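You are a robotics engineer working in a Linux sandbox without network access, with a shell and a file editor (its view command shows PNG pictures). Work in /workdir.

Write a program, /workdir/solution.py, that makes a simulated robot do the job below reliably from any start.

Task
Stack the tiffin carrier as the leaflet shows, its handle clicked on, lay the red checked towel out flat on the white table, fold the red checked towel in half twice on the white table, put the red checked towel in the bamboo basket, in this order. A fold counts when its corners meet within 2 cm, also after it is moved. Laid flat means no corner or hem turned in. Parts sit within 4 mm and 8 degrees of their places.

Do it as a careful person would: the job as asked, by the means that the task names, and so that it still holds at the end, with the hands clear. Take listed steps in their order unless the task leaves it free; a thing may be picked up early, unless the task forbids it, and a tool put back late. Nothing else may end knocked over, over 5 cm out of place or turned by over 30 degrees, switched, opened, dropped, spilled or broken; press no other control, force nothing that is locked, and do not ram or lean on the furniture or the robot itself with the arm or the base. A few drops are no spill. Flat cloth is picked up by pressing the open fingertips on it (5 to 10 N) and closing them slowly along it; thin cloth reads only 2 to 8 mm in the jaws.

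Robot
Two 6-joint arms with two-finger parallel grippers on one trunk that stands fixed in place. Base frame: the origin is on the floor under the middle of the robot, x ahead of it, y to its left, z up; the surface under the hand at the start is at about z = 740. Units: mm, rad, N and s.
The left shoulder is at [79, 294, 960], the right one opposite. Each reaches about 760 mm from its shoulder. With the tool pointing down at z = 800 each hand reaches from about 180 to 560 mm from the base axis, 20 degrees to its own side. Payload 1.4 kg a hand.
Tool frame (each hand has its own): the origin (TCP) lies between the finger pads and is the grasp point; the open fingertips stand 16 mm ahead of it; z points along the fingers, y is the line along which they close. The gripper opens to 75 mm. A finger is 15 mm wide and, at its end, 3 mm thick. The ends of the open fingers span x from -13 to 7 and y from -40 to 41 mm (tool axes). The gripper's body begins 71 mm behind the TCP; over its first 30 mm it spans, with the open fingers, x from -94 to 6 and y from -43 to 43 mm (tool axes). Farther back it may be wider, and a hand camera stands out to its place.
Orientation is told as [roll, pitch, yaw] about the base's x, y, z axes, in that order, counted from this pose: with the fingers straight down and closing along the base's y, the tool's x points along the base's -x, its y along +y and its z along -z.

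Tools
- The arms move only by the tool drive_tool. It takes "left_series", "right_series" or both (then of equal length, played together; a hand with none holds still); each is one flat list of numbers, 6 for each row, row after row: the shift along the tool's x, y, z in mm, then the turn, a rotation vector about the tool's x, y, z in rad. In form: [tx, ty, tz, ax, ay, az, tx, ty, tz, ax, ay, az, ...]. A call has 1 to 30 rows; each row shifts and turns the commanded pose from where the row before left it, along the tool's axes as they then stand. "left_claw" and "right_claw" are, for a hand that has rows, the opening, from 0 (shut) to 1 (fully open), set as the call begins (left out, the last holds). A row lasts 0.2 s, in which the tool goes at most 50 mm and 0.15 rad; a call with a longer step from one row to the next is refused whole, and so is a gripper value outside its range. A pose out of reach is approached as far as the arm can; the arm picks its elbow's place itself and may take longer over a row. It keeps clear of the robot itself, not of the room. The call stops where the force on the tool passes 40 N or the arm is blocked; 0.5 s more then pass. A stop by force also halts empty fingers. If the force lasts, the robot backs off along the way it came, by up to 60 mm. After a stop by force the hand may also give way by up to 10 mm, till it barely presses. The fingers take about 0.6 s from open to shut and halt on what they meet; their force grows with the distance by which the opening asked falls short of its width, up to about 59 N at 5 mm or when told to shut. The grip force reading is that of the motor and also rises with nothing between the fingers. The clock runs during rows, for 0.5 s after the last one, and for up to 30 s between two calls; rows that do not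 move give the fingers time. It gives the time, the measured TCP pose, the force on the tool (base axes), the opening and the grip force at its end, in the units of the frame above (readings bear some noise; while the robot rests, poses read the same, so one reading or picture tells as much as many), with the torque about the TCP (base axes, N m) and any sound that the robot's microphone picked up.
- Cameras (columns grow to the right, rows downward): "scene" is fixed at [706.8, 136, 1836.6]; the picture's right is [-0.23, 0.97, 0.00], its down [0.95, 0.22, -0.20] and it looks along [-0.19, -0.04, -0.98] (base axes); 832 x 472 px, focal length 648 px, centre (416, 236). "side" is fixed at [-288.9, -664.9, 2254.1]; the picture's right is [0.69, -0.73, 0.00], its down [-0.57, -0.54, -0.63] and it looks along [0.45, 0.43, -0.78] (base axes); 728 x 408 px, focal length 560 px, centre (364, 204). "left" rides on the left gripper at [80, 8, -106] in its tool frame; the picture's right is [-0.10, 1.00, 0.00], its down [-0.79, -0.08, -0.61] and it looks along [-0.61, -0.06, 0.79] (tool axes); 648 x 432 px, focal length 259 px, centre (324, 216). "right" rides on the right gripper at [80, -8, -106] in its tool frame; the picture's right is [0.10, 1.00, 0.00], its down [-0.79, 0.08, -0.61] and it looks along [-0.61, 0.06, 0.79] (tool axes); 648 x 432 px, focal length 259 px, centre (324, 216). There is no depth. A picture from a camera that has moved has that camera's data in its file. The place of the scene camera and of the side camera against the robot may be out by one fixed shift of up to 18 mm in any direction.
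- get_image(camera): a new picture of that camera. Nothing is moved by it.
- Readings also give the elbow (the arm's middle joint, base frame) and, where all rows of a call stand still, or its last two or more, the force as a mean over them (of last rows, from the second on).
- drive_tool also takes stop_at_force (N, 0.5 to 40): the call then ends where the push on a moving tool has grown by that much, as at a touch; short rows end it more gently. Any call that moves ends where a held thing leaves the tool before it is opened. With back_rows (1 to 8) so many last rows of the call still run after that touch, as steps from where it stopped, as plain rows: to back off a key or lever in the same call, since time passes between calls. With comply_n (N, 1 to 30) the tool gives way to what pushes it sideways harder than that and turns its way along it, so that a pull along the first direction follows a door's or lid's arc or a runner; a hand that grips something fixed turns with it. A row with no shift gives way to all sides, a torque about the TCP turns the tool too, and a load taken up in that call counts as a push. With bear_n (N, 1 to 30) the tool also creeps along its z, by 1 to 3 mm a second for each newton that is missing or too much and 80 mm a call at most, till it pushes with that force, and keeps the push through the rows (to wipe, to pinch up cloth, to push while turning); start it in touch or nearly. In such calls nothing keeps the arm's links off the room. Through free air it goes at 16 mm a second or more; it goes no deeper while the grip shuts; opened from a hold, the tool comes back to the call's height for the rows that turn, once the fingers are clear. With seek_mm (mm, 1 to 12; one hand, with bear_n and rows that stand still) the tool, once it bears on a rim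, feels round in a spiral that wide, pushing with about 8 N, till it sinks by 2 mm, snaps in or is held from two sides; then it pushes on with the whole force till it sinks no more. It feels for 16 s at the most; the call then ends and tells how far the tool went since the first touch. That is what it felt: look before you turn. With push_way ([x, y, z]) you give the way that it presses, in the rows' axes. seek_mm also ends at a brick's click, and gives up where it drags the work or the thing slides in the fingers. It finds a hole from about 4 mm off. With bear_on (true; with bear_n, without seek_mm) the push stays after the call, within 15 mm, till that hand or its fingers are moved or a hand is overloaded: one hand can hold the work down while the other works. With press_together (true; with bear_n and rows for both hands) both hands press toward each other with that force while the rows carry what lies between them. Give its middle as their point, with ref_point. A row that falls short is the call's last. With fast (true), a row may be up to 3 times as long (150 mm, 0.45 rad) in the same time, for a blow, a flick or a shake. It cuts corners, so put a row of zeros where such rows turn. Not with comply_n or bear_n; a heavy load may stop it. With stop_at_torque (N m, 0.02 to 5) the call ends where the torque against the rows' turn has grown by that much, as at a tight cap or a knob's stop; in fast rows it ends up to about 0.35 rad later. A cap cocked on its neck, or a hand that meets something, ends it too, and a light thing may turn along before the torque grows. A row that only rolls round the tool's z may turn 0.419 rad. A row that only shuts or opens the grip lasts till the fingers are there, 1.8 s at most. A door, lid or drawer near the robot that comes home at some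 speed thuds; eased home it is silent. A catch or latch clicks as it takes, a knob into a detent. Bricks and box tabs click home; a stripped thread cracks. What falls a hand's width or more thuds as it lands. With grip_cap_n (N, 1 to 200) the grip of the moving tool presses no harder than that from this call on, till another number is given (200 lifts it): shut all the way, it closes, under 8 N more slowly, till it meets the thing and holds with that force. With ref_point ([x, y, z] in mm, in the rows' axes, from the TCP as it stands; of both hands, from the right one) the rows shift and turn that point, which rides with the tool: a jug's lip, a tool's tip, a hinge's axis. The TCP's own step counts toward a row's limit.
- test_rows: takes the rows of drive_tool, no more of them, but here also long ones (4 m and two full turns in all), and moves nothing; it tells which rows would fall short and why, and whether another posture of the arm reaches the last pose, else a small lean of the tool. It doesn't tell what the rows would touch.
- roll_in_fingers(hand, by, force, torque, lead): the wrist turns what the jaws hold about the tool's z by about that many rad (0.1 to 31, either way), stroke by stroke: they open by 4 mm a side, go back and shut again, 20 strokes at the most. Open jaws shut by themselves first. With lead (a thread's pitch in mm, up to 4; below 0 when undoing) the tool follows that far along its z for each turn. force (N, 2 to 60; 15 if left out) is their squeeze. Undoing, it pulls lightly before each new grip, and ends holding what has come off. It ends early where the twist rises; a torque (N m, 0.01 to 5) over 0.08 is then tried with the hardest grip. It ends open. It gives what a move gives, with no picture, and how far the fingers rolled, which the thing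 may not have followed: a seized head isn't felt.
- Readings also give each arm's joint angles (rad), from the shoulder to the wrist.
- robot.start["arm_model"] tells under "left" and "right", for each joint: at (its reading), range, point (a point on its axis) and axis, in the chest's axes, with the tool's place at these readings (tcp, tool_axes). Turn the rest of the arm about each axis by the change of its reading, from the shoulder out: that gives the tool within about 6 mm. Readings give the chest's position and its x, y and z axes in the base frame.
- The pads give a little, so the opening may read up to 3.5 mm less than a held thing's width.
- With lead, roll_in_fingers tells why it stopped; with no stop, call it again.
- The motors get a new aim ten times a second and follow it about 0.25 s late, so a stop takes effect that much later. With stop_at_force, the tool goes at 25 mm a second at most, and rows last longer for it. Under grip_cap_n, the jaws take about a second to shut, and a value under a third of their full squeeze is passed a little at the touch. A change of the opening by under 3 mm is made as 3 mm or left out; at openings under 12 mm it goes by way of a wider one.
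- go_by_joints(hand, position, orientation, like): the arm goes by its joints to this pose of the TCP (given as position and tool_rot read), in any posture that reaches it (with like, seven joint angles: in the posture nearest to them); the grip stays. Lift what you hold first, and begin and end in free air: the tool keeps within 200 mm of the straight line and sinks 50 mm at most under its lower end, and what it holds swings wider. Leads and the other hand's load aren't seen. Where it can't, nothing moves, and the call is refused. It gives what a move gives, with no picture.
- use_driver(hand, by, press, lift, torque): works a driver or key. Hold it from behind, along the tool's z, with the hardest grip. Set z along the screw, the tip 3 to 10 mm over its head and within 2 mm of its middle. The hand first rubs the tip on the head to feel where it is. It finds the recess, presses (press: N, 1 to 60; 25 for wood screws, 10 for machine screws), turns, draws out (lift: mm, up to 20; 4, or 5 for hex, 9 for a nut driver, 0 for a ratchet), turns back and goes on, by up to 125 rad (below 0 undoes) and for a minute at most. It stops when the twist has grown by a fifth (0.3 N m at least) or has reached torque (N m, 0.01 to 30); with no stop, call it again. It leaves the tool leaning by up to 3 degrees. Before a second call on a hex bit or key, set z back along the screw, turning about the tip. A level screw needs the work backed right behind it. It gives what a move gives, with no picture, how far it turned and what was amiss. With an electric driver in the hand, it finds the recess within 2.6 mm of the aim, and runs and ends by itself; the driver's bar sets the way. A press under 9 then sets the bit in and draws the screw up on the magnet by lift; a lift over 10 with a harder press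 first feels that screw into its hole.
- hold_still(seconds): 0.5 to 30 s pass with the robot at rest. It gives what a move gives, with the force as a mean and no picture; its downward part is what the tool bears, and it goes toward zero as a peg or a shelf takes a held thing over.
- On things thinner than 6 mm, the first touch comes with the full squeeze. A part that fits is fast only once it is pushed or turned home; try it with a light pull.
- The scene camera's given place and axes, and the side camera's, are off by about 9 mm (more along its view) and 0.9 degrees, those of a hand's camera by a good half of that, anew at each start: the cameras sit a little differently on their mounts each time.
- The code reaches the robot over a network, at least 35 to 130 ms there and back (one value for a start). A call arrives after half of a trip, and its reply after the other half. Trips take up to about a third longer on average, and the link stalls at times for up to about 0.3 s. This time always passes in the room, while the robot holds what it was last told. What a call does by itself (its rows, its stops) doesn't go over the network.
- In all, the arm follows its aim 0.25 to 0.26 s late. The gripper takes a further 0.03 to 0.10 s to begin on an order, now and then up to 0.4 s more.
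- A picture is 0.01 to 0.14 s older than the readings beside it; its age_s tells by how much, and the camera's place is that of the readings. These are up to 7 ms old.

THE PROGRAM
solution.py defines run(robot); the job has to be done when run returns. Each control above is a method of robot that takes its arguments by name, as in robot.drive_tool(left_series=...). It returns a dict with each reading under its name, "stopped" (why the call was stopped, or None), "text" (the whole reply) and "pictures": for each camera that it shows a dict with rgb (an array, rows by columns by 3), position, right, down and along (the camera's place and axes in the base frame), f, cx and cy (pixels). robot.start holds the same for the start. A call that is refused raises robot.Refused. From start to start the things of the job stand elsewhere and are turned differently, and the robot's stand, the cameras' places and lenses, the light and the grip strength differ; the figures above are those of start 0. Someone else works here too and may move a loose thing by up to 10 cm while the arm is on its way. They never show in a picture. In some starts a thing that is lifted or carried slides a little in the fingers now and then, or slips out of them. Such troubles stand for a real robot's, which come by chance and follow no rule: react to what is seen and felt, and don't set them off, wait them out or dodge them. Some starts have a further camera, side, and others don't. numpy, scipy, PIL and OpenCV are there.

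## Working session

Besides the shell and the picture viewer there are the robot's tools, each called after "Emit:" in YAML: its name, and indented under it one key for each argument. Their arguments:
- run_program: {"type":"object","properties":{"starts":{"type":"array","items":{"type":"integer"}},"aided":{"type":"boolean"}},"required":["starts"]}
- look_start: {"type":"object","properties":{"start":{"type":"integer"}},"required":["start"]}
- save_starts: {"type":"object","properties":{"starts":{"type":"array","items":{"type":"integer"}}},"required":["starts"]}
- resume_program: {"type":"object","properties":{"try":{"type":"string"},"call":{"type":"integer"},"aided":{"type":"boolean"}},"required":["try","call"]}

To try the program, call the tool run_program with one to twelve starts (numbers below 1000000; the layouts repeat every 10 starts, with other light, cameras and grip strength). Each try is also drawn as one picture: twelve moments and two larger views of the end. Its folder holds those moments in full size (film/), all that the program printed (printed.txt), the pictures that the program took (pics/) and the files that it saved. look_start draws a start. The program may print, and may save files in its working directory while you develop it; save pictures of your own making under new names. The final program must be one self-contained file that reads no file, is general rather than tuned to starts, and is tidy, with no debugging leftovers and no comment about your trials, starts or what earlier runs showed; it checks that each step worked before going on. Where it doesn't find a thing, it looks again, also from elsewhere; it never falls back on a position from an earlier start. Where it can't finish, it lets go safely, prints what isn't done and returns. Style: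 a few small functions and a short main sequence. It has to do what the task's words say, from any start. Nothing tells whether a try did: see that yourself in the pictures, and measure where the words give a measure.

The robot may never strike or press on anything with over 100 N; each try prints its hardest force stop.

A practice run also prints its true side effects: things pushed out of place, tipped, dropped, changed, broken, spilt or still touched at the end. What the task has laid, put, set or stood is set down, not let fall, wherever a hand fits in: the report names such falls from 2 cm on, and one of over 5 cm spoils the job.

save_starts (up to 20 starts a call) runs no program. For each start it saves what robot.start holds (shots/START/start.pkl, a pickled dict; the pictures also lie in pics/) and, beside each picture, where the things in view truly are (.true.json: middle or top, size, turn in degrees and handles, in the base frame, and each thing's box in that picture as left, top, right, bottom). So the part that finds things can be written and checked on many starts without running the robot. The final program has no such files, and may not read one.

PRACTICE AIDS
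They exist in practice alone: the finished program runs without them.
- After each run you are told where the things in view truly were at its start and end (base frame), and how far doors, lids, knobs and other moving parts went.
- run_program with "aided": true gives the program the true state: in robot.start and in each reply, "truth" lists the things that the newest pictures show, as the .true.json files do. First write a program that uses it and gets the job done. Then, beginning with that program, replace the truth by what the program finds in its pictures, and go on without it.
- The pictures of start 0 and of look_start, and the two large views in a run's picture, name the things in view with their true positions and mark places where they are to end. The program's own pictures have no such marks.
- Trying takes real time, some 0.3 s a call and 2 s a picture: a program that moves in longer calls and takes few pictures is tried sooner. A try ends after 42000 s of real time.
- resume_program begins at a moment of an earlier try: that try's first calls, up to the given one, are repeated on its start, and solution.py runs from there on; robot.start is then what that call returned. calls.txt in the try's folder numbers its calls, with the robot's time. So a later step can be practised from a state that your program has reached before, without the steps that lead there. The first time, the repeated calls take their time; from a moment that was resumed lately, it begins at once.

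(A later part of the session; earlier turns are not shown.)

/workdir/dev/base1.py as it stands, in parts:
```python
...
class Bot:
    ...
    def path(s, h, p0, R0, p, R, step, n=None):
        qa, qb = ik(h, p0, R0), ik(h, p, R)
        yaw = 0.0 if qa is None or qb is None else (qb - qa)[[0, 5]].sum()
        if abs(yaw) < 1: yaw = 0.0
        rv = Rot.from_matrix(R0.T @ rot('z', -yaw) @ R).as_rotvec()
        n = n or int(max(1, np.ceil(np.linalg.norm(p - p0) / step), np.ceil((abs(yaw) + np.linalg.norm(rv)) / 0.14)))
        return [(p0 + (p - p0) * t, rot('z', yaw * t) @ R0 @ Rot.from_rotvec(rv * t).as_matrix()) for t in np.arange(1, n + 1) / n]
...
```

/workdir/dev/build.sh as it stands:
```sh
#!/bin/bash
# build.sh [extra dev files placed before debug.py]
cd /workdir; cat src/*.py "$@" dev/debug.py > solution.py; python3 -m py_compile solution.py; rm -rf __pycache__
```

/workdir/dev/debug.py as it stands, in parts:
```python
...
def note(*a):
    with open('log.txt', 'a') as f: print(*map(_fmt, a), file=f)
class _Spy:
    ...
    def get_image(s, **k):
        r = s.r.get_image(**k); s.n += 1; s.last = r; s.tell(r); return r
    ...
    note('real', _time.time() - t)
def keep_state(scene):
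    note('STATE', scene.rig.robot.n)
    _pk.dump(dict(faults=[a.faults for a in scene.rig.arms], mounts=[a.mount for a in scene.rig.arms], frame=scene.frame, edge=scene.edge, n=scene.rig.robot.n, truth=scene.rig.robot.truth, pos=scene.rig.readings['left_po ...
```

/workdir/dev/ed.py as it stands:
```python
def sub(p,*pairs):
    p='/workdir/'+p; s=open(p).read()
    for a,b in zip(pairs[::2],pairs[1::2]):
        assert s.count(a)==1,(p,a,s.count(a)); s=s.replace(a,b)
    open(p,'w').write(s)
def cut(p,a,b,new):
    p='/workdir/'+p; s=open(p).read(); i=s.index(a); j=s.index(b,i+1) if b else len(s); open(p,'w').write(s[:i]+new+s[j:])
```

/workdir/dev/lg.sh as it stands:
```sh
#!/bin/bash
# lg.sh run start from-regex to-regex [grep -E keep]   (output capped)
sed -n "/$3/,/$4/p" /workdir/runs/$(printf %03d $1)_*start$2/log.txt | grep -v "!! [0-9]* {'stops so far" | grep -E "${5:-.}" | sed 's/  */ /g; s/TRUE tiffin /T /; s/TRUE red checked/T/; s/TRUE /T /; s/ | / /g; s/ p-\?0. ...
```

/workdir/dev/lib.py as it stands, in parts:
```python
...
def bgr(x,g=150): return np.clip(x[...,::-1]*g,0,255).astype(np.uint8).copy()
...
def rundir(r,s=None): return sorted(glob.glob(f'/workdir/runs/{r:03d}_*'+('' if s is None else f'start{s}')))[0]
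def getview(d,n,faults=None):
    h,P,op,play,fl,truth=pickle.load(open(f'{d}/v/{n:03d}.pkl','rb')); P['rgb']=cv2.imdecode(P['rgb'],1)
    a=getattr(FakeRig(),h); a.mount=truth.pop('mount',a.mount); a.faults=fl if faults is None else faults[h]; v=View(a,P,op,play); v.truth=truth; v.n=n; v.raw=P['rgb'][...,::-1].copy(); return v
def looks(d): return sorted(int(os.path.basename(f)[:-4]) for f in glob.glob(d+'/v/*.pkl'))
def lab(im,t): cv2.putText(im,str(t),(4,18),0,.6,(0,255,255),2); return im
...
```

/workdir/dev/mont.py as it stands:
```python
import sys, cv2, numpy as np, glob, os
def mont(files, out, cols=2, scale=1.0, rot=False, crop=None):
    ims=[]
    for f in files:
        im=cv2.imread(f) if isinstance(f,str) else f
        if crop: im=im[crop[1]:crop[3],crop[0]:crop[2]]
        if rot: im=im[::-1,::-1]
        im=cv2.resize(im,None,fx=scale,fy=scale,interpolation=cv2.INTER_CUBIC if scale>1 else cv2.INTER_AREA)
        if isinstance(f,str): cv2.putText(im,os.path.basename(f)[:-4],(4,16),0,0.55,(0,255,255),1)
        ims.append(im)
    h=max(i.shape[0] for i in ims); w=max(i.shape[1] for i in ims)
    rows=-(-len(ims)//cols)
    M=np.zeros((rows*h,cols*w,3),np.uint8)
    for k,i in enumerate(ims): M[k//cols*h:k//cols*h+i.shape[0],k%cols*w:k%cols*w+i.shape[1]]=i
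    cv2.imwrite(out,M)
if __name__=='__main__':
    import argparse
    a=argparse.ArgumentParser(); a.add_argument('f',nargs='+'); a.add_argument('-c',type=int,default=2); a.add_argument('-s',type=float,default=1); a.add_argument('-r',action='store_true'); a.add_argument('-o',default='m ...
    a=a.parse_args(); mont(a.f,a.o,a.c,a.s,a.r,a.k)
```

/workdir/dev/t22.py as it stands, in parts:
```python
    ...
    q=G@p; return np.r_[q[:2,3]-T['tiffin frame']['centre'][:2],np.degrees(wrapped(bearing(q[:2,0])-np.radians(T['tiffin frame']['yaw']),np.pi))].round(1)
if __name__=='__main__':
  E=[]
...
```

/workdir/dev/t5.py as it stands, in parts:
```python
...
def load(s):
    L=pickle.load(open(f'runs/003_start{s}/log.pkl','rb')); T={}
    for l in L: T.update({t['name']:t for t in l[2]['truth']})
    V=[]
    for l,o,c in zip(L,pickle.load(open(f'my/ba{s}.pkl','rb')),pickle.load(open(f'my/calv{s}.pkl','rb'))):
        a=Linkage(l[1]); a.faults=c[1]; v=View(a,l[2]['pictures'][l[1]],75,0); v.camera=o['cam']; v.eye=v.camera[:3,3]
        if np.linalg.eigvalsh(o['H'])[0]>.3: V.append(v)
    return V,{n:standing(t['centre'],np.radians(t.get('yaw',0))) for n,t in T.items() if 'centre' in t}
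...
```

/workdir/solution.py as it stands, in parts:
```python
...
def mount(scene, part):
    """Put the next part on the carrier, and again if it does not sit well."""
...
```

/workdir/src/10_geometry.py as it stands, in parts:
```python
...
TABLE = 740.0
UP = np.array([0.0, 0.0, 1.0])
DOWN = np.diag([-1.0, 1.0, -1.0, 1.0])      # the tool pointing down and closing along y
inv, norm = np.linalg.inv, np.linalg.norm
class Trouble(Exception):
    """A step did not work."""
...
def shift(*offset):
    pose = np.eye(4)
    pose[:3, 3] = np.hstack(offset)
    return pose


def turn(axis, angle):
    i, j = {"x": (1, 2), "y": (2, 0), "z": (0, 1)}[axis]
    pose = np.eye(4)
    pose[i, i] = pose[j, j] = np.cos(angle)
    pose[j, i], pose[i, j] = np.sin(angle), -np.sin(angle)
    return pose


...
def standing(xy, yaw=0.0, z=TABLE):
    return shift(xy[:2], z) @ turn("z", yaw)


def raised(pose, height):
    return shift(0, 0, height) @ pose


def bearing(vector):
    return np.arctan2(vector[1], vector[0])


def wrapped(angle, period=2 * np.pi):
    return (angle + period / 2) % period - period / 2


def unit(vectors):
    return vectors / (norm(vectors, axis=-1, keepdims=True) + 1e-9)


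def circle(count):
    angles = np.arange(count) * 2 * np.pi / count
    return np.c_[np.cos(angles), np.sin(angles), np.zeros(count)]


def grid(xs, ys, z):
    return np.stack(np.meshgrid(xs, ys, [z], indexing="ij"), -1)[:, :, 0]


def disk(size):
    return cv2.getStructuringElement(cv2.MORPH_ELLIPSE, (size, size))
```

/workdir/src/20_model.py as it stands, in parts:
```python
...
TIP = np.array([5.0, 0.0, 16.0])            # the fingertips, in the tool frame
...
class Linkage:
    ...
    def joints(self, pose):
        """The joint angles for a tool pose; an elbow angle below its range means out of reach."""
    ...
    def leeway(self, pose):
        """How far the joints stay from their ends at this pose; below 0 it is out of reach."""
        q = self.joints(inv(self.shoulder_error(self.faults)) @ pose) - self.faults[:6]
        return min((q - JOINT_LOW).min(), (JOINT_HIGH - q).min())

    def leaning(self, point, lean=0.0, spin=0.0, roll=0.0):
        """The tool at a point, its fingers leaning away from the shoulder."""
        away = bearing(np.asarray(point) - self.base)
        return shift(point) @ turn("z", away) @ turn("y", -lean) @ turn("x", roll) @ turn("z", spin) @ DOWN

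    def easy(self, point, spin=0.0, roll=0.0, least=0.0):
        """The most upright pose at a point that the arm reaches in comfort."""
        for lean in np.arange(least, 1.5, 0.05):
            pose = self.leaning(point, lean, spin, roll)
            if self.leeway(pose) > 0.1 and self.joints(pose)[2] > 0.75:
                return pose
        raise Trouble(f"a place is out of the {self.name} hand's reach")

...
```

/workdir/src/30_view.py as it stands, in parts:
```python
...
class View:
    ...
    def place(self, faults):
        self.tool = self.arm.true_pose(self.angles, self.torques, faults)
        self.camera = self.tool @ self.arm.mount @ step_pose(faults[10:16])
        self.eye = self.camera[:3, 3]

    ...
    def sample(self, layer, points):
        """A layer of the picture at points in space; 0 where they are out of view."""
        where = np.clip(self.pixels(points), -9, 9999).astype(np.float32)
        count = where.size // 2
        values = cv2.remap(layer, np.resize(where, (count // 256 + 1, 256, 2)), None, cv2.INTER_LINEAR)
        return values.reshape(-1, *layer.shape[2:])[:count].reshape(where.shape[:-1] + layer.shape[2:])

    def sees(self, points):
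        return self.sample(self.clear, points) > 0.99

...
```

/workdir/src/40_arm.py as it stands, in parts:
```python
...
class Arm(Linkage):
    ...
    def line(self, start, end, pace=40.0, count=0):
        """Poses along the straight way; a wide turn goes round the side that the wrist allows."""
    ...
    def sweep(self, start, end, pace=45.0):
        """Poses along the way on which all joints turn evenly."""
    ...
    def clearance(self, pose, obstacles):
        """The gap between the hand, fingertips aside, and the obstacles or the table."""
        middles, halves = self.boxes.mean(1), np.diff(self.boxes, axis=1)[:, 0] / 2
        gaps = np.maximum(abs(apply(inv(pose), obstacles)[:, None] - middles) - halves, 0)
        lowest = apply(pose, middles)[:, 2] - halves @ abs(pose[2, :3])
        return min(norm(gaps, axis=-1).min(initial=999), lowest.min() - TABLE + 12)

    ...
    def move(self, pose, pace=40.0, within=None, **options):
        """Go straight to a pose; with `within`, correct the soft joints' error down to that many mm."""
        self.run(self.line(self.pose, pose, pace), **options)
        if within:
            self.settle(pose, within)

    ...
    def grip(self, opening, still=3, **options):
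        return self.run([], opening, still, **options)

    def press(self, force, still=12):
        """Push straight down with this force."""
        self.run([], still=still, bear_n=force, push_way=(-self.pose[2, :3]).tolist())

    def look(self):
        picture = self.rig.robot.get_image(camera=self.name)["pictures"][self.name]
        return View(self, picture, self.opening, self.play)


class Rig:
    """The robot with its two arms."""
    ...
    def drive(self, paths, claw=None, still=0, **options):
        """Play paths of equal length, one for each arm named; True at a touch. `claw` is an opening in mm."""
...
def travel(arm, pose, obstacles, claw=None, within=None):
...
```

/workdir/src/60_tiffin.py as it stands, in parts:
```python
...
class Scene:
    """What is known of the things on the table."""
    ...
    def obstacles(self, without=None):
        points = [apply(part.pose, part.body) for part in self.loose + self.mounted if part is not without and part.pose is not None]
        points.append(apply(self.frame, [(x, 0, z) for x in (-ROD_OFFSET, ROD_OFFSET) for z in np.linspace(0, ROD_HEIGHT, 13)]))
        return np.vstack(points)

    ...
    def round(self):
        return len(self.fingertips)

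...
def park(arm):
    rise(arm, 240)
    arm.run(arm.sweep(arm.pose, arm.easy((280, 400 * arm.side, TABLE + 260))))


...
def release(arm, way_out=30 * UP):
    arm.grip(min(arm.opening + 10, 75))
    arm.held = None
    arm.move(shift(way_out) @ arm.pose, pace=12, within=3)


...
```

View /workdir/my/a.png

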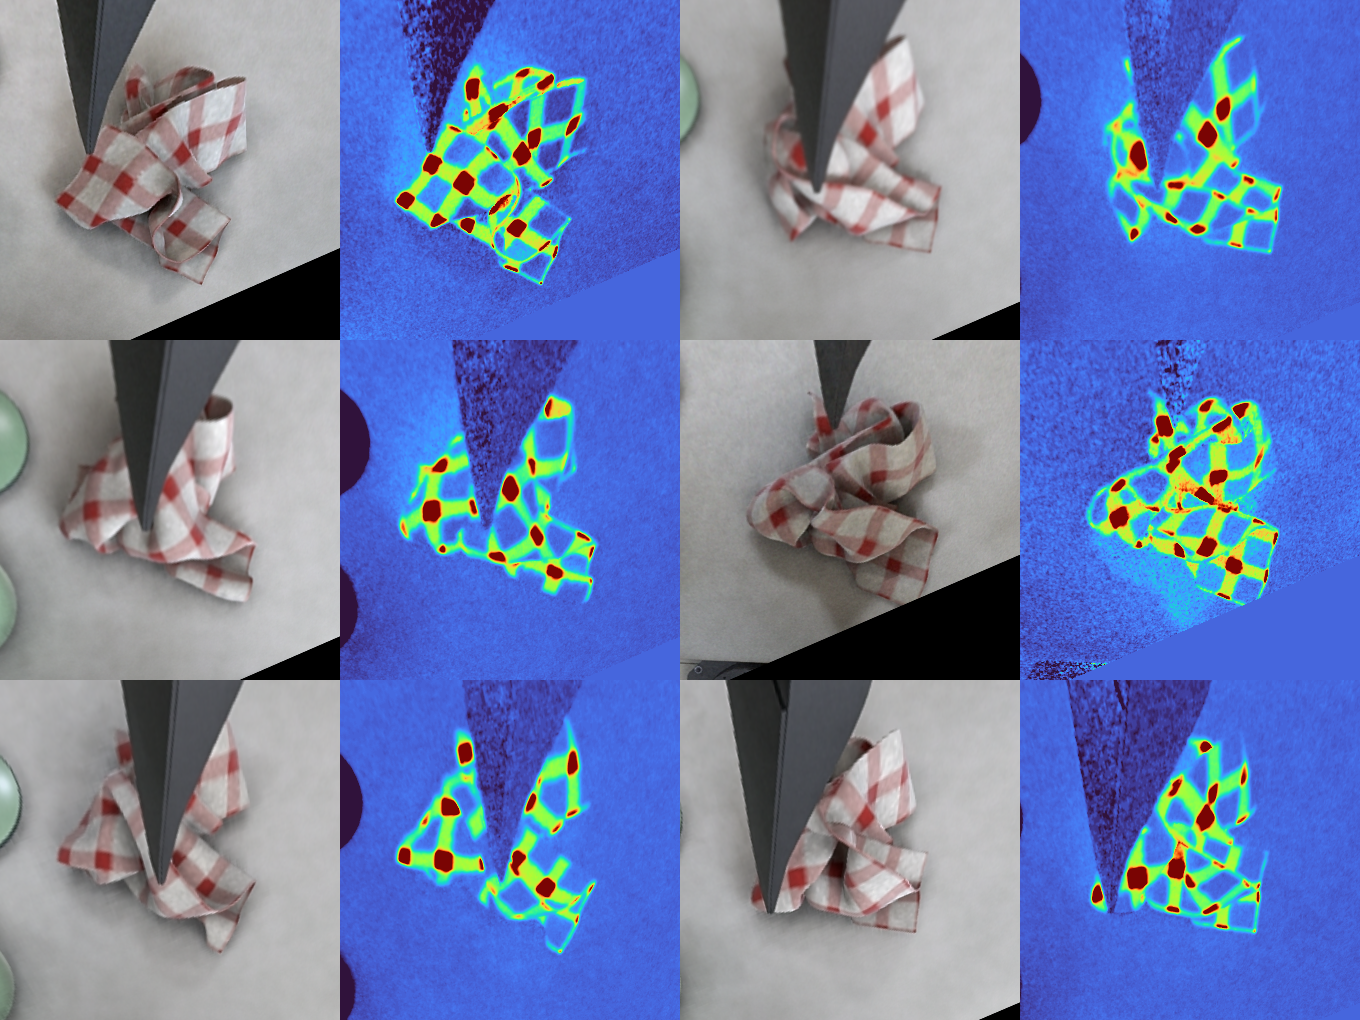

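```bash
cd /workdir && cat > src/70_cloth.py <<'E'
# ---------------------------------------------------------------- seeing the towel

CELL = 1.5      # the size of a cell in maps of the table


def redness(view):
    """How red each pixel is, beyond the tint of its surroundings; wood and bamboo do not count."""
    red, green, blue = np.moveaxis(np.log(cv2.GaussianBlur(view.rgb, (0, 0), 0.9) + 0.05), -1, 0)
    return red - green - 1.5 * np.maximum(green - blue - 0.1, 0)


def table_map(views, layers, points):
    """Layers of several pictures laid out over the table, each cell from the nearest camera that sees it."""
    weights = np.array([view.sees(points) / norm(points - view.eye, axis=-1) for view in views])
    values = np.array([view.sample(layer, points) for view, layer in zip(views, layers)])
    seen = weights.max(0) > 0
    return np.take_along_axis(values, weights.argmax(0)[None], 0)[0] * seen, seen


class Outline:
    """The towel's outline on the table, as some views show it."""

    def __init__(self, views):
        self.cells = grid(np.arange(180, 800, CELL), np.arange(-600, 300, CELL), TABLE + 2)
        red, self.seen = table_map(views, [redness(view) for view in views], self.cells)
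        red = cv2.morphologyEx(np.maximum(red, 0), cv2.MORPH_TOPHAT, disk(35))
        _, labels = cv2.connectedComponents((red > 0.06).astype(np.uint8))
        mask = np.isin(labels, labels[cv2.erode(red, disk(4)) > 0.15]).astype(np.uint8)
        mask = cv2.morphologyEx(mask, cv2.MORPH_CLOSE, disk(23))
        contours = cv2.findContours(mask, cv2.RETR_EXTERNAL, cv2.CHAIN_APPROX_NONE)[0]
        contour = max(contours, key=cv2.contourArea, default=None)
        if contour is None:
            raise Trouble("the towel is not in sight")
        self.red = red  # DEBUG
        self.mask = cv2.drawContours(np.zeros_like(mask), [contour], 0, 1, -1)
        self.points = self.cells[contour[:, 0, 1], contour[:, 0, 0], :2]
        self.area = cv2.contourArea(contour) * CELL ** 2


# ---------------------------------------------------------------- handling cloth

def heading(angle):
    return np.array([np.cos(angle), np.sin(angle)])


def touching(arm, place, yaw, obstacles, slack=0.8):
    """The best pose with both fingertips on the table at a place, closing about across `yaw`."""
    away = bearing(place - arm.base[:2])
    turns = [t for t in np.arange(-16, 17) / 10 if abs(t) <= slack + 1e-6]
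    for off, lean in sorted(itertools.product(turns, np.arange(0, 0.81, 0.08)), key=lambda o: abs(o[0]) + o[1]):
        spin = wrapped(yaw + off - away, np.pi)
        pose = standing(place, away + spin) @ turn("y", -lean) @ DOWN @ shift(-TIP)
        if min(arm.leeway(pose), arm.leeway(raised(pose, 50))) > 0.08 and arm.joints(pose)[2] > 0.7 and arm.clearance(pose, obstacles) > 14:
            return pose
    raise Trouble(f"the towel is out of the {arm.name} hand's reach")


def carrying(arm, place, height, yaw=None):
    """A pose with the fingertips at a height over a place."""
    spin = 0 if yaw is None else np.clip(wrapped(yaw - bearing(place - arm.base[:2])), -1.7, 1.7)
    return arm.easy(np.r_[place, TABLE + height], spin) @ shift(-TIP)


def move_together(rig, ways, pace=30.0, **options):
    """Lead hands through their lists of poses, in step with each other."""
    paths = {arm: [arm.pose] for arm in ways}
    for goals in zip(*ways.values()):
        count = max(len(arm.line(paths[arm][-1], goal, pace)) for arm, goal in zip(ways, goals))
        for arm, goal in zip(ways, goals):
            paths[arm] += arm.line(paths[arm][-1], goal, pace, count)
    return rig.drive({arm: path[1:] for arm, path in paths.items()}, **options)


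def pinch(arm, pose, width=37.0, force=6.0):
    """Press the open fingertips on the cloth and close them along it."""
    arm.move(raised(pose, 12), pace=20, within=1.5, claw=width)
    arm.move(raised(pose, -2), pace=5)
    down = (-arm.pose[2, :3]).tolist()
    arm.grip(width, 5, bear_n=force, push_way=down)
    arm.grip(0, 6, bear_n=force, push_way=down)
    arm.press(1, 5)


E
cat > dev/resume.py <<'E'
def resumed(robot):
    import glob, pickle
    S = [pickle.load(open(f, 'rb')) for f in glob.glob('/workdir/runs/*/state*.pkl')]
    S = min(S, key=lambda s: norm(np.subtract(s['pos'], robot.start['left_position'])) + norm(np.subtract(s.get('rpos', robot.start['right_position']), robot.start['right_position'])) + 0.01 * ('rpos' not in s))
    robot.start['pictures'] = {h: dict(position=[0, 0, 0]) for h in ('left', 'right')}
    scene = Scene(Rig(robot))
    for arm, f, m in zip(scene.rig.arms, S['faults'], S['mounts']): arm.faults, arm.mount = f, m
    scene.frame, scene.edge = S['frame'], S['edge']
    scene.mounted, scene.loose = scene.loose, []
    for part in scene.mounted: part.pose = raised(scene.frame, part.seat)
    robot.truth.update(S['truth']); robot.n = S['n']
    for k, v in S.get('extra', {}).items(): setattr(scene, k, v)
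    scene.gauge = scene.frame[:2, 3] - S['truth']['tiffin frame']['centre'][:2] if S['truth'] else 0
    note('resumed', S['n'], scene.frame, scene.edge, scene.gauge)
    return scene
def snap(scene, cams=('scene',)):
    r = scene.rig.robot
    for c in cams:
        p = r.get_image(camera=c)['pictures'][c]['rgb']; cv2.imwrite('s%03d_%s.png' % (r.n, c), np.asarray(p)[..., ::-1]); note('snap', r.n)
def true_corners(scene):
    return np.array(scene.rig.robot.truth['red checked towel']['own_corners'])[:, :2] + scene.gauge
E
cat > dev/x1.py <<'E'
def run(robot):
    scene = resumed(robot); rig = scene.rig; left, right = rig.arms; obs = scene.obstacles(); e = scene.edge[0, 3]
    park(left)
    views = []
    for x, y in ((e + 60, -290), (e + 200, -290)):
        right.run(right.sweep(right.pose, right.easy((x, y, TABLE + 200))), claw=0); views.append(right.look())
    o = Outline(views); A = true_corners(scene)[2]
    near = o.cells[..., :2][(o.mask > 0) & (norm(o.cells[..., :2] - A, axis=-1) < 35)]
    inward = unit(near.mean(0) - A); A = near[(near @ inward).argmin()]
    note('A', A, true_corners(scene)[2], inward)
    pose = touching(right, A + 18 * inward, bearing(inward), obs)
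    travel(right, raised(pose, 70), obs, claw=37); right.look()
    pinch(right, pose)
    C = np.array([e + 170, 20.]); end = C + [0, -375]
    move_together(rig, {right: [raised(pose, 120), carrying(right, np.array([e + 150, -250.]), 300, 0.6), carrying(right, np.array([e + 150, -200.]), 430, 0.6)]}, still=4)
    snap(scene)
    move_together(rig, {right: [carrying(right, C + [0, 40], 420, 1.2)]}, pace=20, still=5)
    snap(scene)
    move_together(rig, {right: [carrying(right, C + [0, -40], 330, 1.2), carrying(right, C + [0, -200], 190, 1.2), carrying(right, end, 20, 1.2)]}, pace=20, still=2)
    views = []
    for x, y in ((e + 110, -40), (e + 200, -120)):
        travel(left, left.easy((x, y, TABLE + 200)), obs, claw=0); views.append(left.look())
    snap(scene); right.look()
    keep_state(scene)
E
cd dev && python3 - <<'E'
from ed import *
cut('dev/debug.py','def keep_state',None,'''def keep_state(scene):
    r = scene.rig.robot; note('STATE', r.n)
    _pk.dump(dict(faults=[a.faults for a in scene.rig.arms], mounts=[a.mount for a in scene.rig.arms], frame=scene.frame, edge=scene.edge, n=r.n, truth=r.truth, pos=scene.rig.readings['left_position'], rpos=scene.rig.readings['right_position'], extra={k: getattr(scene, k) for k in ('side', 'basket') if hasattr(scene, k)}), open('state%d.pkl' % r.n, 'wb'))
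''')
E
cd .. && dev/build.sh dev/resume.py dev/x1.py && tail -3 runs/011_start20/calls.txt | cut -c1-150
```

```text
314 359.6 s get_image
315 361.6 s drive_tool
316 361.7 s get_image
```

Emit:
resume_program:
  try: "011_start20"
  call: 316
  aided: true

```text
start 20: the program ran to its end; ended at 398 s after 25 calls; force stops 0; side effects: serbet is still touched; picture: runs/012_start20/film.png
truly, at the start (base frame, mm): tiffin frame middle [387.0, 261.0, 831.0], turned 100.0 degrees; rice tier middle [437.0, -59.0, 766.0], turned -166.0 degrees; rendang tier middle [420.0, 98.0, 766.0], turned 180.0 degrees; green bean tier middle [529.0, 249.0, 766.0], turned -93.0 degrees; tiffin lid middle [610.0, -94.0, 753.0], turned -92.0 degrees; tiffin handle middle [571.0, 60.0, 749.0], turned -96.0 degrees; red checked towel middle [499.0, -306.0, 760.0], its own corners [[603.0, -285.0, 746.0], [523.0, -346.0, 741.0], [386.0, -354.0, 741.0], [516.0, -252.0, 784.0]], 20% lying open; white table top [737.0, 240.0, 740.0], turned -90.0 degrees; towel basket top [535.0, 496.0, 744.0], turned -93.0 degrees; bamboo basket middle [535.0, 496.0, 757.0], turned -93.0 degrees
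truly, at the end (base frame, mm): tiffin frame middle [387.0, 261.0, 831.0], turned 100.0 degrees; rice tier middle [386.0, 261.0, 770.0], turned 99.0 degrees; rendang tier middle [386.0, 260.0, 816.0], turned -80.0 degrees; green bean tier middle [386.0, 261.0, 862.0], turned -80.0 degrees; tiffin lid middle [388.0, 259.0, 895.0], turned -35.0 degrees; tiffin handle middle [387.0, 261.0, 923.0], turned 100.0 degrees; red checked towel middle [516.0, -165.0, 756.0], its own corners [[419.0, -17.0, 741.0], [571.0, -37.0, 741.0], [488.0, -289.0, 741.0], [559.0, -163.0, 749.0]], 34% lying open; white table top [737.0, 240.0, 740.0], turned -90.0 degrees; towel basket top [535.0, 496.0, 744.0], turned -93.0 degrees; leaflet middle [805.0, 174.0, 873.0], turned -96.0 degrees
```

```bash
cd /workdir && W=170 dev/lg.sh 12 20 resumed real; cd dev; cat > sh2.py <<'E'
# sh2.py run start n1 n2-n3 [cN] [sF]: hand views and snaps
from lib import *
d=rundir(int(sys.argv[1]),sys.argv[2]); A=sys.argv[3:]
c=[int(a[1:]) for a in A if a[0]=='c'] or [3]; s=[float(a[1:]) for a in A if a[0]=='s'] or [.7]
S={int(os.path.basename(f)[1:].split('_')[0]):f for f in glob.glob(d+'/s[0-9]*.png')}
N=[]
for a in A:
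    if a[0].isdigit(): N+=[n for n in sorted(looks(d)+list(S)) if int(a.split('-')[0])<=n<=int(a.split('-')[-1])]
mont([lab(cv2.resize(cv2.imread(S[n]),(648,368),interpolation=cv2.INTER_AREA) if n in S else getview(d,n).raw[:368].copy(),n) for n in N],'/workdir/my/a.png',c[0],s[0])
E
python3 sh2.py 12 20 1-999
```

```text
resumed 316 <390.2 260.7 y-79.8> <324.0 0.0 y-0.5> [3.2,-0.3]
 . 317 l t363 n5 <276.2 398.7 981.6 y24.6 p-2.8 r-0.2> F [-2.8,-1.1,-2.5] op 74.90
 . 318 r t365 n4 <378.8 -290.4 924.7 y1.3 p0.2 r0.0> F [-1.9,-0.4,0.4] op 0.00
 look 319 right
 . 320 r t366 n4 <522.5 -286.1 925.3 y1.4 p-11.6 r0.1> F [-6.1,0.9,-1.9] op 0.00
 look 321 right
A [390.0,-354.0] [389.2,-354.3] [0.9,0.3]
 . 322 r t368 n4 <406.3 -347.9 807.8 y19.9 p0.2 r0.1> F [4.1,-0.3,-0.8] op 37.10
 look 323 right
 . 324 r t369 n3 <409.4 -348.8 756.4 y19.9 p-0.4 r-0.2> F [-0.1,-0.4,1.4] op 37.10
 T towel ([[603,-285,746],[523,-346,741],[386,-354,741],[515,-252,787]],0.2,798)
 . 325 r t370 n1 <406.6 -348.6 752.4 y20.0 p-0.1 r-0.0> F [-0.5,-1.2,0.5] op 37.10
 T towel ([[603,-285,746],[523,-346,741],[386,-353,741],[514,-254,788]],0.2,798)
 . 326 r t371 n3 <406.0 -348.7 740.9 y20.1 p0.4 r0.1> F [-1.1,0.5,3.8] op 37.10
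 T towel ([[603,-285,746],[523,-346,741],[386,-353,741],[512,-257,788]],0.2,798)
 . 327 r t372 n5 <406.0 -348.5 740.5 y20.1 p0.5 r0.2> F [-0.4,0.8,6.0] op 37.10 bear_n=6.0
 T towel ([[603,-285,746],[523,-346,741],[386,-353,741],[512,-257,789]],0.2,798)
 . 328 r t375 n6 <404.1 -348.1 740.7 y20.0 p0.8 r0.4> F [-2.4,0.5,7.2] op 1.60 bear_n=6.0
 T towel ([[603,-285,745],[523,-346,741],[385,-351,741],[509,-260,791]],0.2,798)
 . 329 r t377 n5 <403.3 -347.6 740.8 y20.1 p1.0 r0.5> F [-1.2,0.7,4.5] op 1.60 bear_n=1
 T towel ([[603,-285,746],[523,-346,741],[385,-351,741],[508,-260,792]],0.2,798)
 . 330 r t381 n21 <469.6 -199.6 1155.4 y41.4 p-39.1 r-18.2> F [0.0,-0.7,-1.8] op 1.60
 T towel ([[428,-197,821],[556,-177,863],[449,-213,1086],[531,-195,998]],0.12,1183)
 T towel ([[426,-193,821],[554,-170,863],[447,-214,1087],[530,-193,998]],0.12,1183)
snap 331
 . 332 r t386 n18 <496.3 54.7 1163.1 y90.0 p-51.1 r-44.4> F [-2.2,-1.2,-1.3] op 1.60
 T towel ([[449,80,826],[557,91,872],[474,25,1101],[541,71,1007]],0.13,1194)
 T towel ([[448,78,826],[556,85,872],[475,24,1101],[541,68,1007]],0.12,1194)
snap 333
 . 334 r t392 n30 <504.5 -347.0 765.8 y69.3 p-0.6 r-0.9> F [-2.7,0.8,0.1] op 1.30
 T towel ([[419,-17,741],[571,-37,741],[488,-289,741],[559,-163,749]],0.35,798)
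 . 335 r t393 n2 <504.7 -347.1 765.8 y69.3 p-0.7 r-1.0> F [-1.0,1.1,-0.3] op 1.30
 . 336 l t396 n11 <436.2 -35.7 926.2 y-41.9 p-20.2 r0.3> F [5.8,-4.3,1.9] op 0.00
 T towel ([[419,-17,741],[571,-37,741],[488,-289,741],[558,-163,749]],0.34,798)
 look 337
 . 338 l t398 n4 <529.9 -127.3 926.9 y-42.2 p-46.0 r0.0> F [3.6,-3.5,0.8] op 0.00
 T towel ([[419,-17,741],[571,-37,741],[488,-289,741],[559,-163,749]],0.34,798)
 look 339
snap 340
 look 341 right
STATE 341
real 125.55
```

View /workdir/my/a.png

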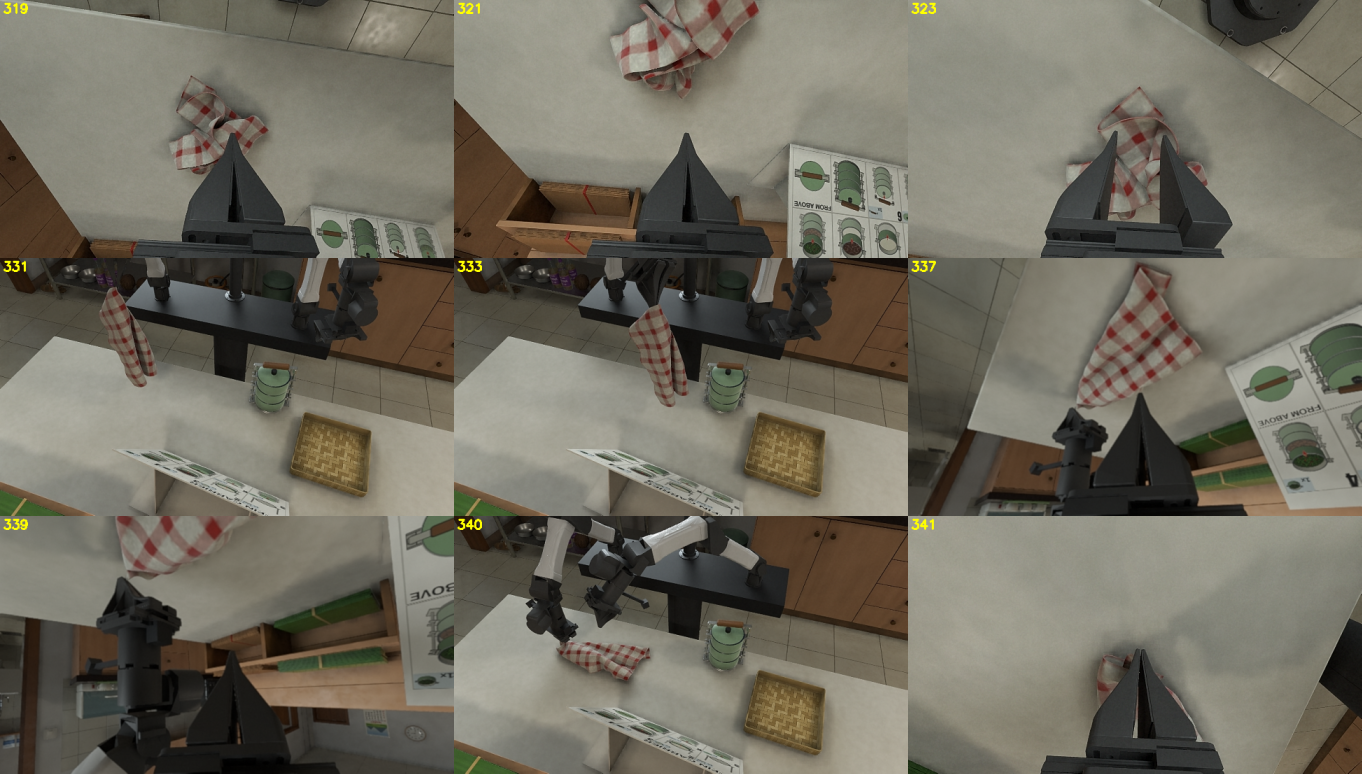

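```bash
cd /workdir/dev && cat > top.py <<'E'
# top.py run start n1,n2 n3 ... : top-down maps with outline and true corners
from lib import *
def topview(V,half=230,k=1.0,c=None):
    o=Outline(V); c=(o.points.min(0)+o.points.max(0))/2 if c is None else c
    P=grid(c[0]-np.arange(-half,half,1/k),c[1]-np.arange(-half,half,1/k),TABLE+2)
    im=bgr(np.dstack([table_map(V,[np.ascontiguousarray(v.rgb[...,i]) for v in V],P)[0] for i in range(3)]),180)
    px=lambda p:tuple(np.round((half-(np.asarray(p)[:2]-c))[::-1]*k).astype(int))
    for p in o.points[::3]: cv2.circle(im,px(p),0,(0,160,0),-1)
    for i,p in enumerate(V[-1].truth.get('red checked towel',{}).get('own_corners',[])): cv2.putText(im,str(i),px(p),0,.5,(255,0,0),1); cv2.circle(im,px(p),2,(255,0,0),-1)
    return lab(im,V[-1].n),o,px
if __name__=='__main__':
    d=rundir(int(sys.argv[1]),sys.argv[2])
    mont([topview([getview(d,int(n)) for n in a.split(',')])[0] for a in sys.argv[3:]],'/workdir/my/a.png',3,1)
E
python3 - <<'E'
from top import *
d=rundir(12,20)
a=topview([getview(d,319)],115,2)[0]; b=topview([getview(d,323)],57,4,np.array([410,-345]))[0]; c=topview([getview(d,337)])[0]
mont([a,b,c],'/workdir/my/a.png',3,1)
E
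```

```text
(no output)
```

View /workdir/my/a.png

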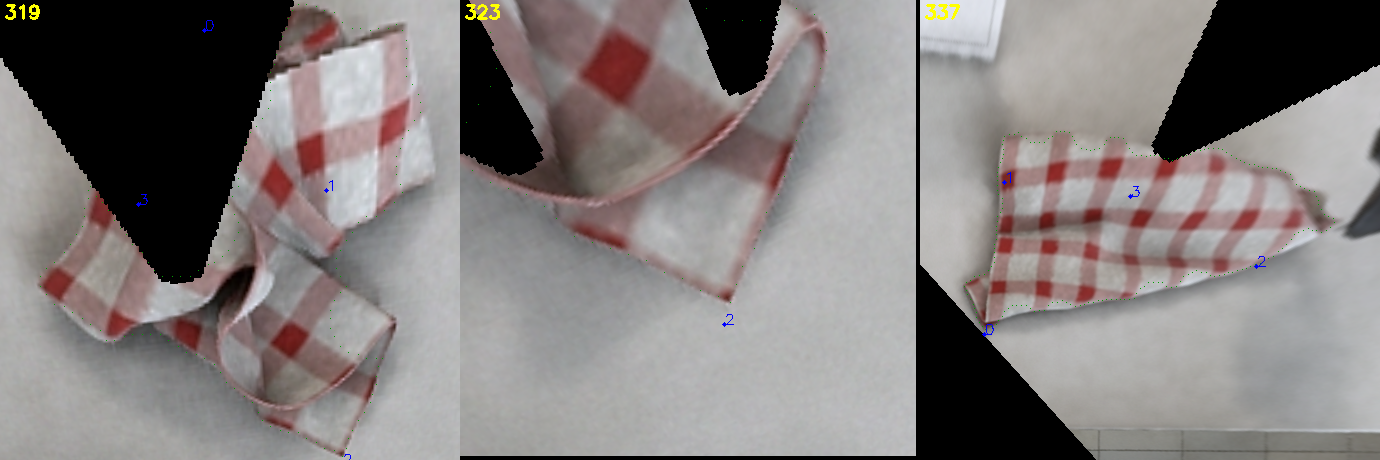

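```bash
cd /workdir/dev && python3 - <<'E'
from ed import *
sub('src/70_cloth.py','''        self.area = cv2.contourArea(contour) * CELL ** 2
''','''        self.area = cv2.contourArea(contour) * CELL ** 2
        self.cut_off = self.points[cv2.erode(self.seen.astype(np.uint8), disk(25))[contour[:, 0, 1], contour[:, 0, 0]] == 0]

    def tip(self, direction):
        """The point that sticks out farthest in a direction, and the way from there into the cloth."""
        tip = self.points[(self.points @ direction).argmax()]
        near = self.cells[(self.mask > 0) & (norm(self.cells[..., :2] - tip, axis=-1) < 30), :2]
        return tip, unit(near.mean(0) - tip)


def viewpoint(arm, place, distance):
    """A pose from which the camera has a place in the middle of what the fingers leave free."""
    sight = shift(-arm.mount[:3, 3] - distance * np.array([-0.27, 0, 0.96]))
    poses = (arm.leaning(np.r_[place, TABLE], lean) @ sight for lean in np.arange(-0.25, 1.0, 0.05))
    pose = next((pose for pose in poses if arm.leeway(pose) > 0.1 and arm.joints(pose)[2] > 0.7), None)
    if pose is None:
        raise Trouble(f"a place is out of the {arm.name} hand's sight")
    return pose


def see_towel(scene, arm, place, looks=5):
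    """Look down at a place, and then wherever the towel goes on beyond what has been seen."""
    views = []
    for _ in range(looks):
        travel(arm, viewpoint(arm, place, 340), scene.obstacles(), claw=0)
        views.append(arm.look())
        outline = Outline(views)
        if not len(outline.cut_off):
            break
        place = outline.cut_off[norm(outline.cut_off - outline.cut_off.mean(0), axis=1).argmin()]
    note('towel', ','.join(str(view.n) for view in views), outline.area / 100)
    return outline
''')
E
cat > x2.py <<'E'
def run(robot):
    scene = resumed(robot); rig = scene.rig; left, right = rig.arms; obs = scene.obstacles(); e = scene.edge[0, 3]
    park(left)
    o = see_towel(scene, right, np.array([e + 170, -280.]))
    A, inward = o.tip(unit(true_corners(scene)[2] - o.points.mean(0)))
    for k in range(2):
        note('A', A, true_corners(scene), inward)
        pose = touching(right, A + 16 * inward, bearing(inward), obs)
        travel(right, raised(pose, 70), obs, claw=30); right.look()
        pinch(right, pose, 30); right.look()
        C = np.array([e + 170, 0.]); end = C + [0, -400]
        move_together(rig, {right: [raised(pose, 120), carrying(right, (A + C) / 2, 330), carrying(right, C + [0, 30], 420)]}, still=5)
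        snap(scene)
        move_together(rig, {right: [carrying(right, C + [0, -40], 330), carrying(right, C + [0, -200], 190), carrying(right, end, 12)]}, pace=20, still=2)
        release(right, 60 * UP)
        o = see_towel(scene, right, C + [0, -150])
        A, inward = o.tip(np.array([0, 1.]))
        keep_state(scene)
E
cd ..; dev/build.sh dev/resume.py dev/x2.py
```

```text
(no output)
```

Emit:
resume_program:
  try: "011_start21"
  call: 298
  aided: true

```text
start 21: the program ran to its end; ended at 398 s after 41 calls; force stops 0; side effects: serbet is still touched; picture: runs/013_start21/film.png
truly, at the start (base frame, mm): tiffin frame middle [420.0, 300.0, 831.0], turned -90.0 degrees; rice tier middle [429.0, -43.0, 766.0], turned -1.0 degrees; rendang tier middle [434.0, 124.0, 766.0], turned 140.0 degrees; green bean tier middle [560.0, 300.0, 766.0], turned -90.0 degrees; tiffin lid middle [602.0, -73.0, 753.0], turned -126.0 degrees; tiffin handle middle [563.0, 105.0, 749.0], turned -87.0 degrees; red checked towel middle [536.0, -263.0, 761.0], its own corners [[626.0, -209.0, 749.0], [569.0, -285.0, 741.0], [440.0, -346.0, 741.0], [552.0, -217.0, 772.0]], 20% lying open; white table top [737.0, 290.0, 740.0], turned -90.0 degrees; towel basket top [497.0, 543.0, 744.0], turned -96.0 degrees; bamboo basket middle [497.0, 543.0, 757.0], turned -96.0 degrees
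truly, at the end (base frame, mm): tiffin frame middle [420.0, 301.0, 831.0], turned -91.0 degrees; rice tier middle [421.0, 302.0, 770.0], turned -92.0 degrees; rendang tier middle [420.0, 302.0, 816.0], turned -91.0 degrees; green bean tier middle [420.0, 302.0, 862.0], turned -91.0 degrees; tiffin lid middle [420.0, 303.0, 895.0], turned -121.0 degrees; tiffin handle middle [420.0, 301.0, 923.0], turned 89.0 degrees; red checked towel middle [545.0, -202.0, 751.0], its own corners [[547.0, 15.0, 745.0], [500.0, -169.0, 741.0], [498.0, -411.0, 760.0], [451.0, -148.0, 741.0]], 37% lying open; white table top [737.0, 290.0, 740.0], turned -90.0 degrees; towel basket top [497.0, 543.0, 744.0], turned -96.0 degrees; bamboo basket middle [497.0, 543.0, 757.0], turned -96.0 degrees; leaflet middle [847.0, 238.0, 873.0], turned -94.0 degrees
   ~~~~~~~~~^^^^^^^^^^^^^^^^^^^^^^^^^^^^^^^^^^^^^^^^^^^^^^^^^^^^^^^^^^^
  File "solution.py", line 542, in drive
    raise Trouble("a move is out of reach")
<run_path>.Trouble: a move is out of reach
```

Emit:
resume_program:
  try: "011_start29"
  call: 255
  aided: true

```text
start 29: the program ran to its end; ended at 343 s after 33 calls; force stops 0; side effects: none; picture: runs/014_start29/film.png
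truly, at the start (base frame, mm): tiffin frame middle [420.0, 250.0, 831.0], turned -90.0 degrees; rice tier middle [441.0, -83.0, 766.0], turned 21.0 degrees; rendang tier middle [404.0, 87.0, 766.0], turned 93.0 degrees; green bean tier middle [560.0, 250.0, 766.0], turned -90.0 degrees; tiffin lid middle [610.0, -94.0, 753.0], turned -95.0 degrees; tiffin handle middle [571.0, 71.0, 749.0], turned -92.0 degrees; red checked towel middle [569.0, -303.0, 762.0], its own corners [[670.0, -248.0, 750.0], [600.0, -325.0, 741.0], [478.0, -380.0, 741.0], [575.0, -252.0, 776.0]], 21% lying open; white table top [737.0, 240.0, 740.0], turned -90.0 degrees; towel basket top [465.0, 463.0, 744.0], turned -88.0 degrees; bamboo basket middle [465.0, 463.0, 757.0], turned -88.0 degrees
truly, at the end (base frame, mm): tiffin frame middle [419.0, 250.0, 831.0], turned -90.0 degrees; rice tier middle [419.0, 250.0, 770.0], turned -90.0 degrees; rendang tier middle [418.0, 249.0, 816.0], turned -91.0 degrees; green bean tier middle [418.0, 251.0, 862.0], turned -90.0 degrees; tiffin lid middle [420.0, 251.0, 895.0], turned -82.0 degrees; tiffin handle middle [419.0, 250.0, 923.0], turned -90.0 degrees; red checked towel middle [515.0, -224.0, 750.0], its own corners [[587.0, -48.0, 741.0], [469.0, -101.0, 741.0], [402.0, -314.0, 741.0], [522.0, -250.0, 759.0]], 41% lying open; white table top [737.0, 240.0, 740.0], turned -90.0 degrees; towel basket top [465.0, 463.0, 744.0], turned -88.0 degrees; bamboo basket middle [465.0, 463.0, 757.0], turned -88.0 degrees; leaflet middle [857.0, 178.0, 873.0], turned -91.0 degrees
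  self.settle(pose, within)
    ~~~~~~~~~~~^^^^^^^^^^^^^^
  File "solution.py", line 517, in settle
    raise Trouble(f"the {self.name} hand is blocked")
<run_path>.Trouble: the right hand is blocked
```

```bash
cd /workdir && W=150 CAP=3500 dev/lg.sh 13 21 "^A" real "^ *\.|^A|^towel|!!|look"; echo; W=250 CAP=3500 dev/lg.sh 14 29 "^A" real "^ *\.|^A|^towel|!!|look"; cd dev; python3 sh2.py 13 21 1-999 c4 s0.53; cp ../my/a.png ../my/b.png;  python3 sh2.py 14 29 1-999 c4 s0.53; python3 mont.py ../my/b.png ../my/a.png -c 1 -o ../my/a.png
```

```text
A [436.5,-348.0] [[627.4,-211.2],[570.4,-287.2],[441.4,-348.2],[553.4,-219.2]] [0.8,0.5]
 . 304 r t340 n6 <453.4 -338.0 810.7 y33.2 p-0.4 r-0.2> F [3.0,0.4,0.3] op 29.90
 look 305 right
 . 306 r t342 n3 <452.8 -338.4 751.4 y33.3 p-0.1 r0.1> F [0.2,0.3,0.4] op 29.90
 . 307 r t343 n1 <449.8 -339.3 749.6 y33.3 p0.5 r0.1> F [2.1,0.7,-1.2] op 29.90
 . 308 r t343 n1 <448.0 -339.2 749.1 y33.3 p0.4 r0.1> F [4.0,0.7,-0.9] op 29.90
 . 309 r t344 n1 <446.9 -339.2 749.9 y33.2 p0.6 r0.2> F [-1.3,0.0,-0.4] op 29.90
 . 310 r t345 n1 <449.8 -339.0 752.9 y33.1 p0.0 r0.2> F [-1.4,0.0,-0.5] op 29.90
 . 311 r t346 n3 <453.1 -338.9 744.3 y33.2 p-0.8 r-0.4> F [3.6,0.0,-0.5] op 29.90
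 . 312 r t348 n5 <451.7 -338.8 741.5 y33.2 p-0.7 r-0.4> F [-1.1,0.3,4.6] op 29.90 bear_n=6.0
 . 313 r t354 n6 <453.1 -339.7 740.9 y33.1 p-0.6 r-0.6> F [-1.7,1.8,7.5] op 2.40 bear_n=6.0
 . 314 r t356 n5 <453.0 -339.7 741.2 y33.0 p-0.6 r-0.6> F [-1.1,-0.2,5.9] op 2.40 bear_n=1
 look 315 right
 . 316 r t362 n26 <493.8 23.9 1143.9 y36.0 p-59.1 r0.7> F [0.5,0.6,-0.3] op 2.40
 . 318 r t369 n30 <499.4 -389.8 758.2 y-12.0 p-0.6 r0.9> F [1.4,0.9,0.1] op 2.40
 . 319 r t370 n2 <499.2 -390.0 757.9 y-12.0 p-0.6 r0.8> F [-1.6,0.8,0.2] op 2.40
 . 320 r t371 n3 <499.1 -390.0 758.0 y-12.0 p-0.5 r0.8> F [-0.8,-1.0,-0.2] op 12.20
 . 321 r t373 n6 <498.8 -391.1 808.8 y-12.2 p-0.0 r0.8> F [-1.0,0.3,-1.9] op 12.20
 . 322 r t374 n1 <500.6 -392.2 817.1 y-12.2 p-0.7 r0.6> F [2.3,-0.9,-0.1] op 12.20
 . 323 r t376 n7 <453.8 -156.6 942.6 y19.2 p-5.9 r0.2> F [6.0,2.2,1.9] op 0.00
 look 324 right
 . 325 r t377 n2 <518.6 -128.0 932.4 y19.5 p-20.2 r-0.2> F [-2.6,-1.6,0.4] op 0.00
 look 326 right
 . 327 r t379 n7 <475.0 -384.4 938.0 y-12.5 p-5.8 r-0.2> F [-2.9,1.1,-1.5] op 0.00
 look 328 right
towel 324,326,328 425.13
A [535.5,3.0] [[533.4,4.8],[502.4,-172.2],[495.4,-412.2],[453.4,-150.2]] [0.2,-1.0]
 . 329 r t383 n17 <540.6 -10.8 812.2 y89.9 p-27.5 r-0.3> F [6.3,2.8,-0.4] op 29.90
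 look 330 right
 . 331 r t385 n4 <539.1 -12.1 758.2 y90.2 p-27.6 r-0.4> F [0.5,0.5,1.4] op 29.90
 . 332 r t386 n1 <536.4 -12.8 749.9 y90.2 p-27.4 r0.3> F [-4.0,-2.2,0.6] op 29.90
 . 333 r t386 n1 <537.9 -12.1 749.9 y90.0 p-27.5 r0.2> F [1.9,1.0,1.0] op 29.90
 . 334 r t387 n1 <539.1 -11.6 751.8 y90.1 p-27.5 r0.1> F [-2.7,-1.0,0.7] op 29.90
 . 335 r t388 n3 <540.5 -11.0 743.6 y90.2 p-27.6 r-0.2> F [3.5,2.6,2.0] op 29.90
 . 336 r t390 n5 <542.5 -10.3 742.5 y90.3 p-28.1 r-0.5> F [-2.6,-2.0,5.3] op 30.10 bear_n=6.0
 . 337 r t397 n6 <548.7 -5.0 741.7 y91.0 p-29.5 r-1.8> F [-1.6,-0.8,6.7] op 2.40 bear_n=6.0
 . 338 r t398 n5 <548.7 -5.2 741.9 y90.9 p-29.5 r-1.7> F [-0.6,-0.8,7.2] op 2.40 bear_n=1
 look 339 right

A [483.0,-375.0] [[674.6,-247.4],[604.6,-324.4],[482.6,-379.4],[579.6,-251.4]] [0.8,0.6]
 . 261 r t305 n7 <497.5 -363.5 812.2 y33.6 p-0.3 r-0.2> F [5.6,0.5,0.0] op 30.00
 look 262 right
 . 263 r t306 n4 <495.1 -366.4 753.0 y33.5 p0.2 r0.0> F [-6.1,1.3,0.4] op 30.00
 . 264 r t307 n1 <495.4 -366.3 751.7 y33.5 p0.2 r0.0> F [-1.3,0.7,1.1] op 30.00
 . 265 r t308 n3 <496.6 -366.8 741.4 y33.4 p0.1 r0.0> F [0.5,0.7,2.0] op 30.00
 . 266 r t310 n5 <496.5 -366.8 740.8 y33.4 p0.1 r0.0> F [-1.8,0.0,5.2] op 30.00 bear_n=6.0
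 . 267 r t312 n6 <497.1 -367.0 740.4 y33.4 p0.1 r-0.1> F [-0.8,1.0,7.2] op 1.50 bear_n=6.0
 . 268 r t314 n5 <497.2 -367.1 740.7 y33.4 p0.1 r-0.0> F [0.5,0.7,4.5] op 1.50 bear_n=1
 look 269 right
 . 270 r t320 n27 <499.3 23.5 1145.5 y35.9 p-59.9 r0.4> F [0.6,0.7,0.0] op 0.90
 . 272 r t326 n30 <501.1 -392.6 754.3 y-12.1 p-0.3 r0.6> F [-4.2,0.8,0.8] op 0.90
 . 273 r t327 n2 <500.9 -392.9 754.5 y-12.1 p-0.3 r0.5> F [-1.7,-0.2,1.0] op 0.90
 . 274 r t329 n3 <501.0 -393.5 754.6 y-12.1 p-0.3 r0.5> F [-0.9,0.3,-0.3] op 10.80
 . 275 r t330 n6 <499.7 -393.4 806.9 y-12.1 p0.3 r0.5> F [4.7,-0.3,-1.2] op 10.80
 . 276 r t331 n1 <500.5 -393.8 815.7 y-12.2 p-0.2 r0.3> F [-4.5,1.8,-0.4] op 10.80
 . 277 r t333 n7 <449.9 -160.6 936.4 y19.1 p-8.3 r-0.2> F [-2.3,-1.3,-2.3] op 0.00
 look 278 right
 . 279 r t334 n3 <430.5 -279.3 944.7 y1.8 p-3.4 r-0.0> F [4.1,0.7,0.2] op 0.00
 look 280 right
towel 278,280 447.30
A [594.0,-49.5] [[591.6,-47.4],[473.6,-100.4],[406.6,-313.4],[526.6,-249.4]] [-0.4,-0.9]
 . 281 r t338 n13 <588.2 -69.7 816.1 y67.7 p-32.2 r-0.1> F [-5.8,-2.0,-0.8] op 30.00
 look 282 right
 . 283 r t339 n4 <589.6 -62.0 755.0 y69.4 p-32.4 r-0.3> F [1.3,0.2,-0.3] op 30.00
 . 284 r t340 n1 <588.2 -62.8 751.6 y69.3 p-32.2 r-0.1> F [1.3,1.0,0.0] op 30.00
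 . 285 r t341 n1 <587.7 -63.0 751.4 y69.1 p-32.1 r0.1> F [0.0,-0.3,-0.1] op 30.00
 . 286 r t342 n1 <587.7 -63.1 751.0 y68.8 p-32.0 r0.2> F [-2.4,-0.5,-0.2] op 30.00
 . 287 r t342 n1 <587.4 -63.4 750.8 y68.9 p-32.1 r0.2> F [0.6,-0.3,-0.1] op 30.00
 . 288 r t343 n1 <585.1 -64.3 746.5 y68.6 p-31.9 r0.5> F [7.2,2.3,-1.4] op 30.00
 pinch(right, pose, 30); right.look()
```

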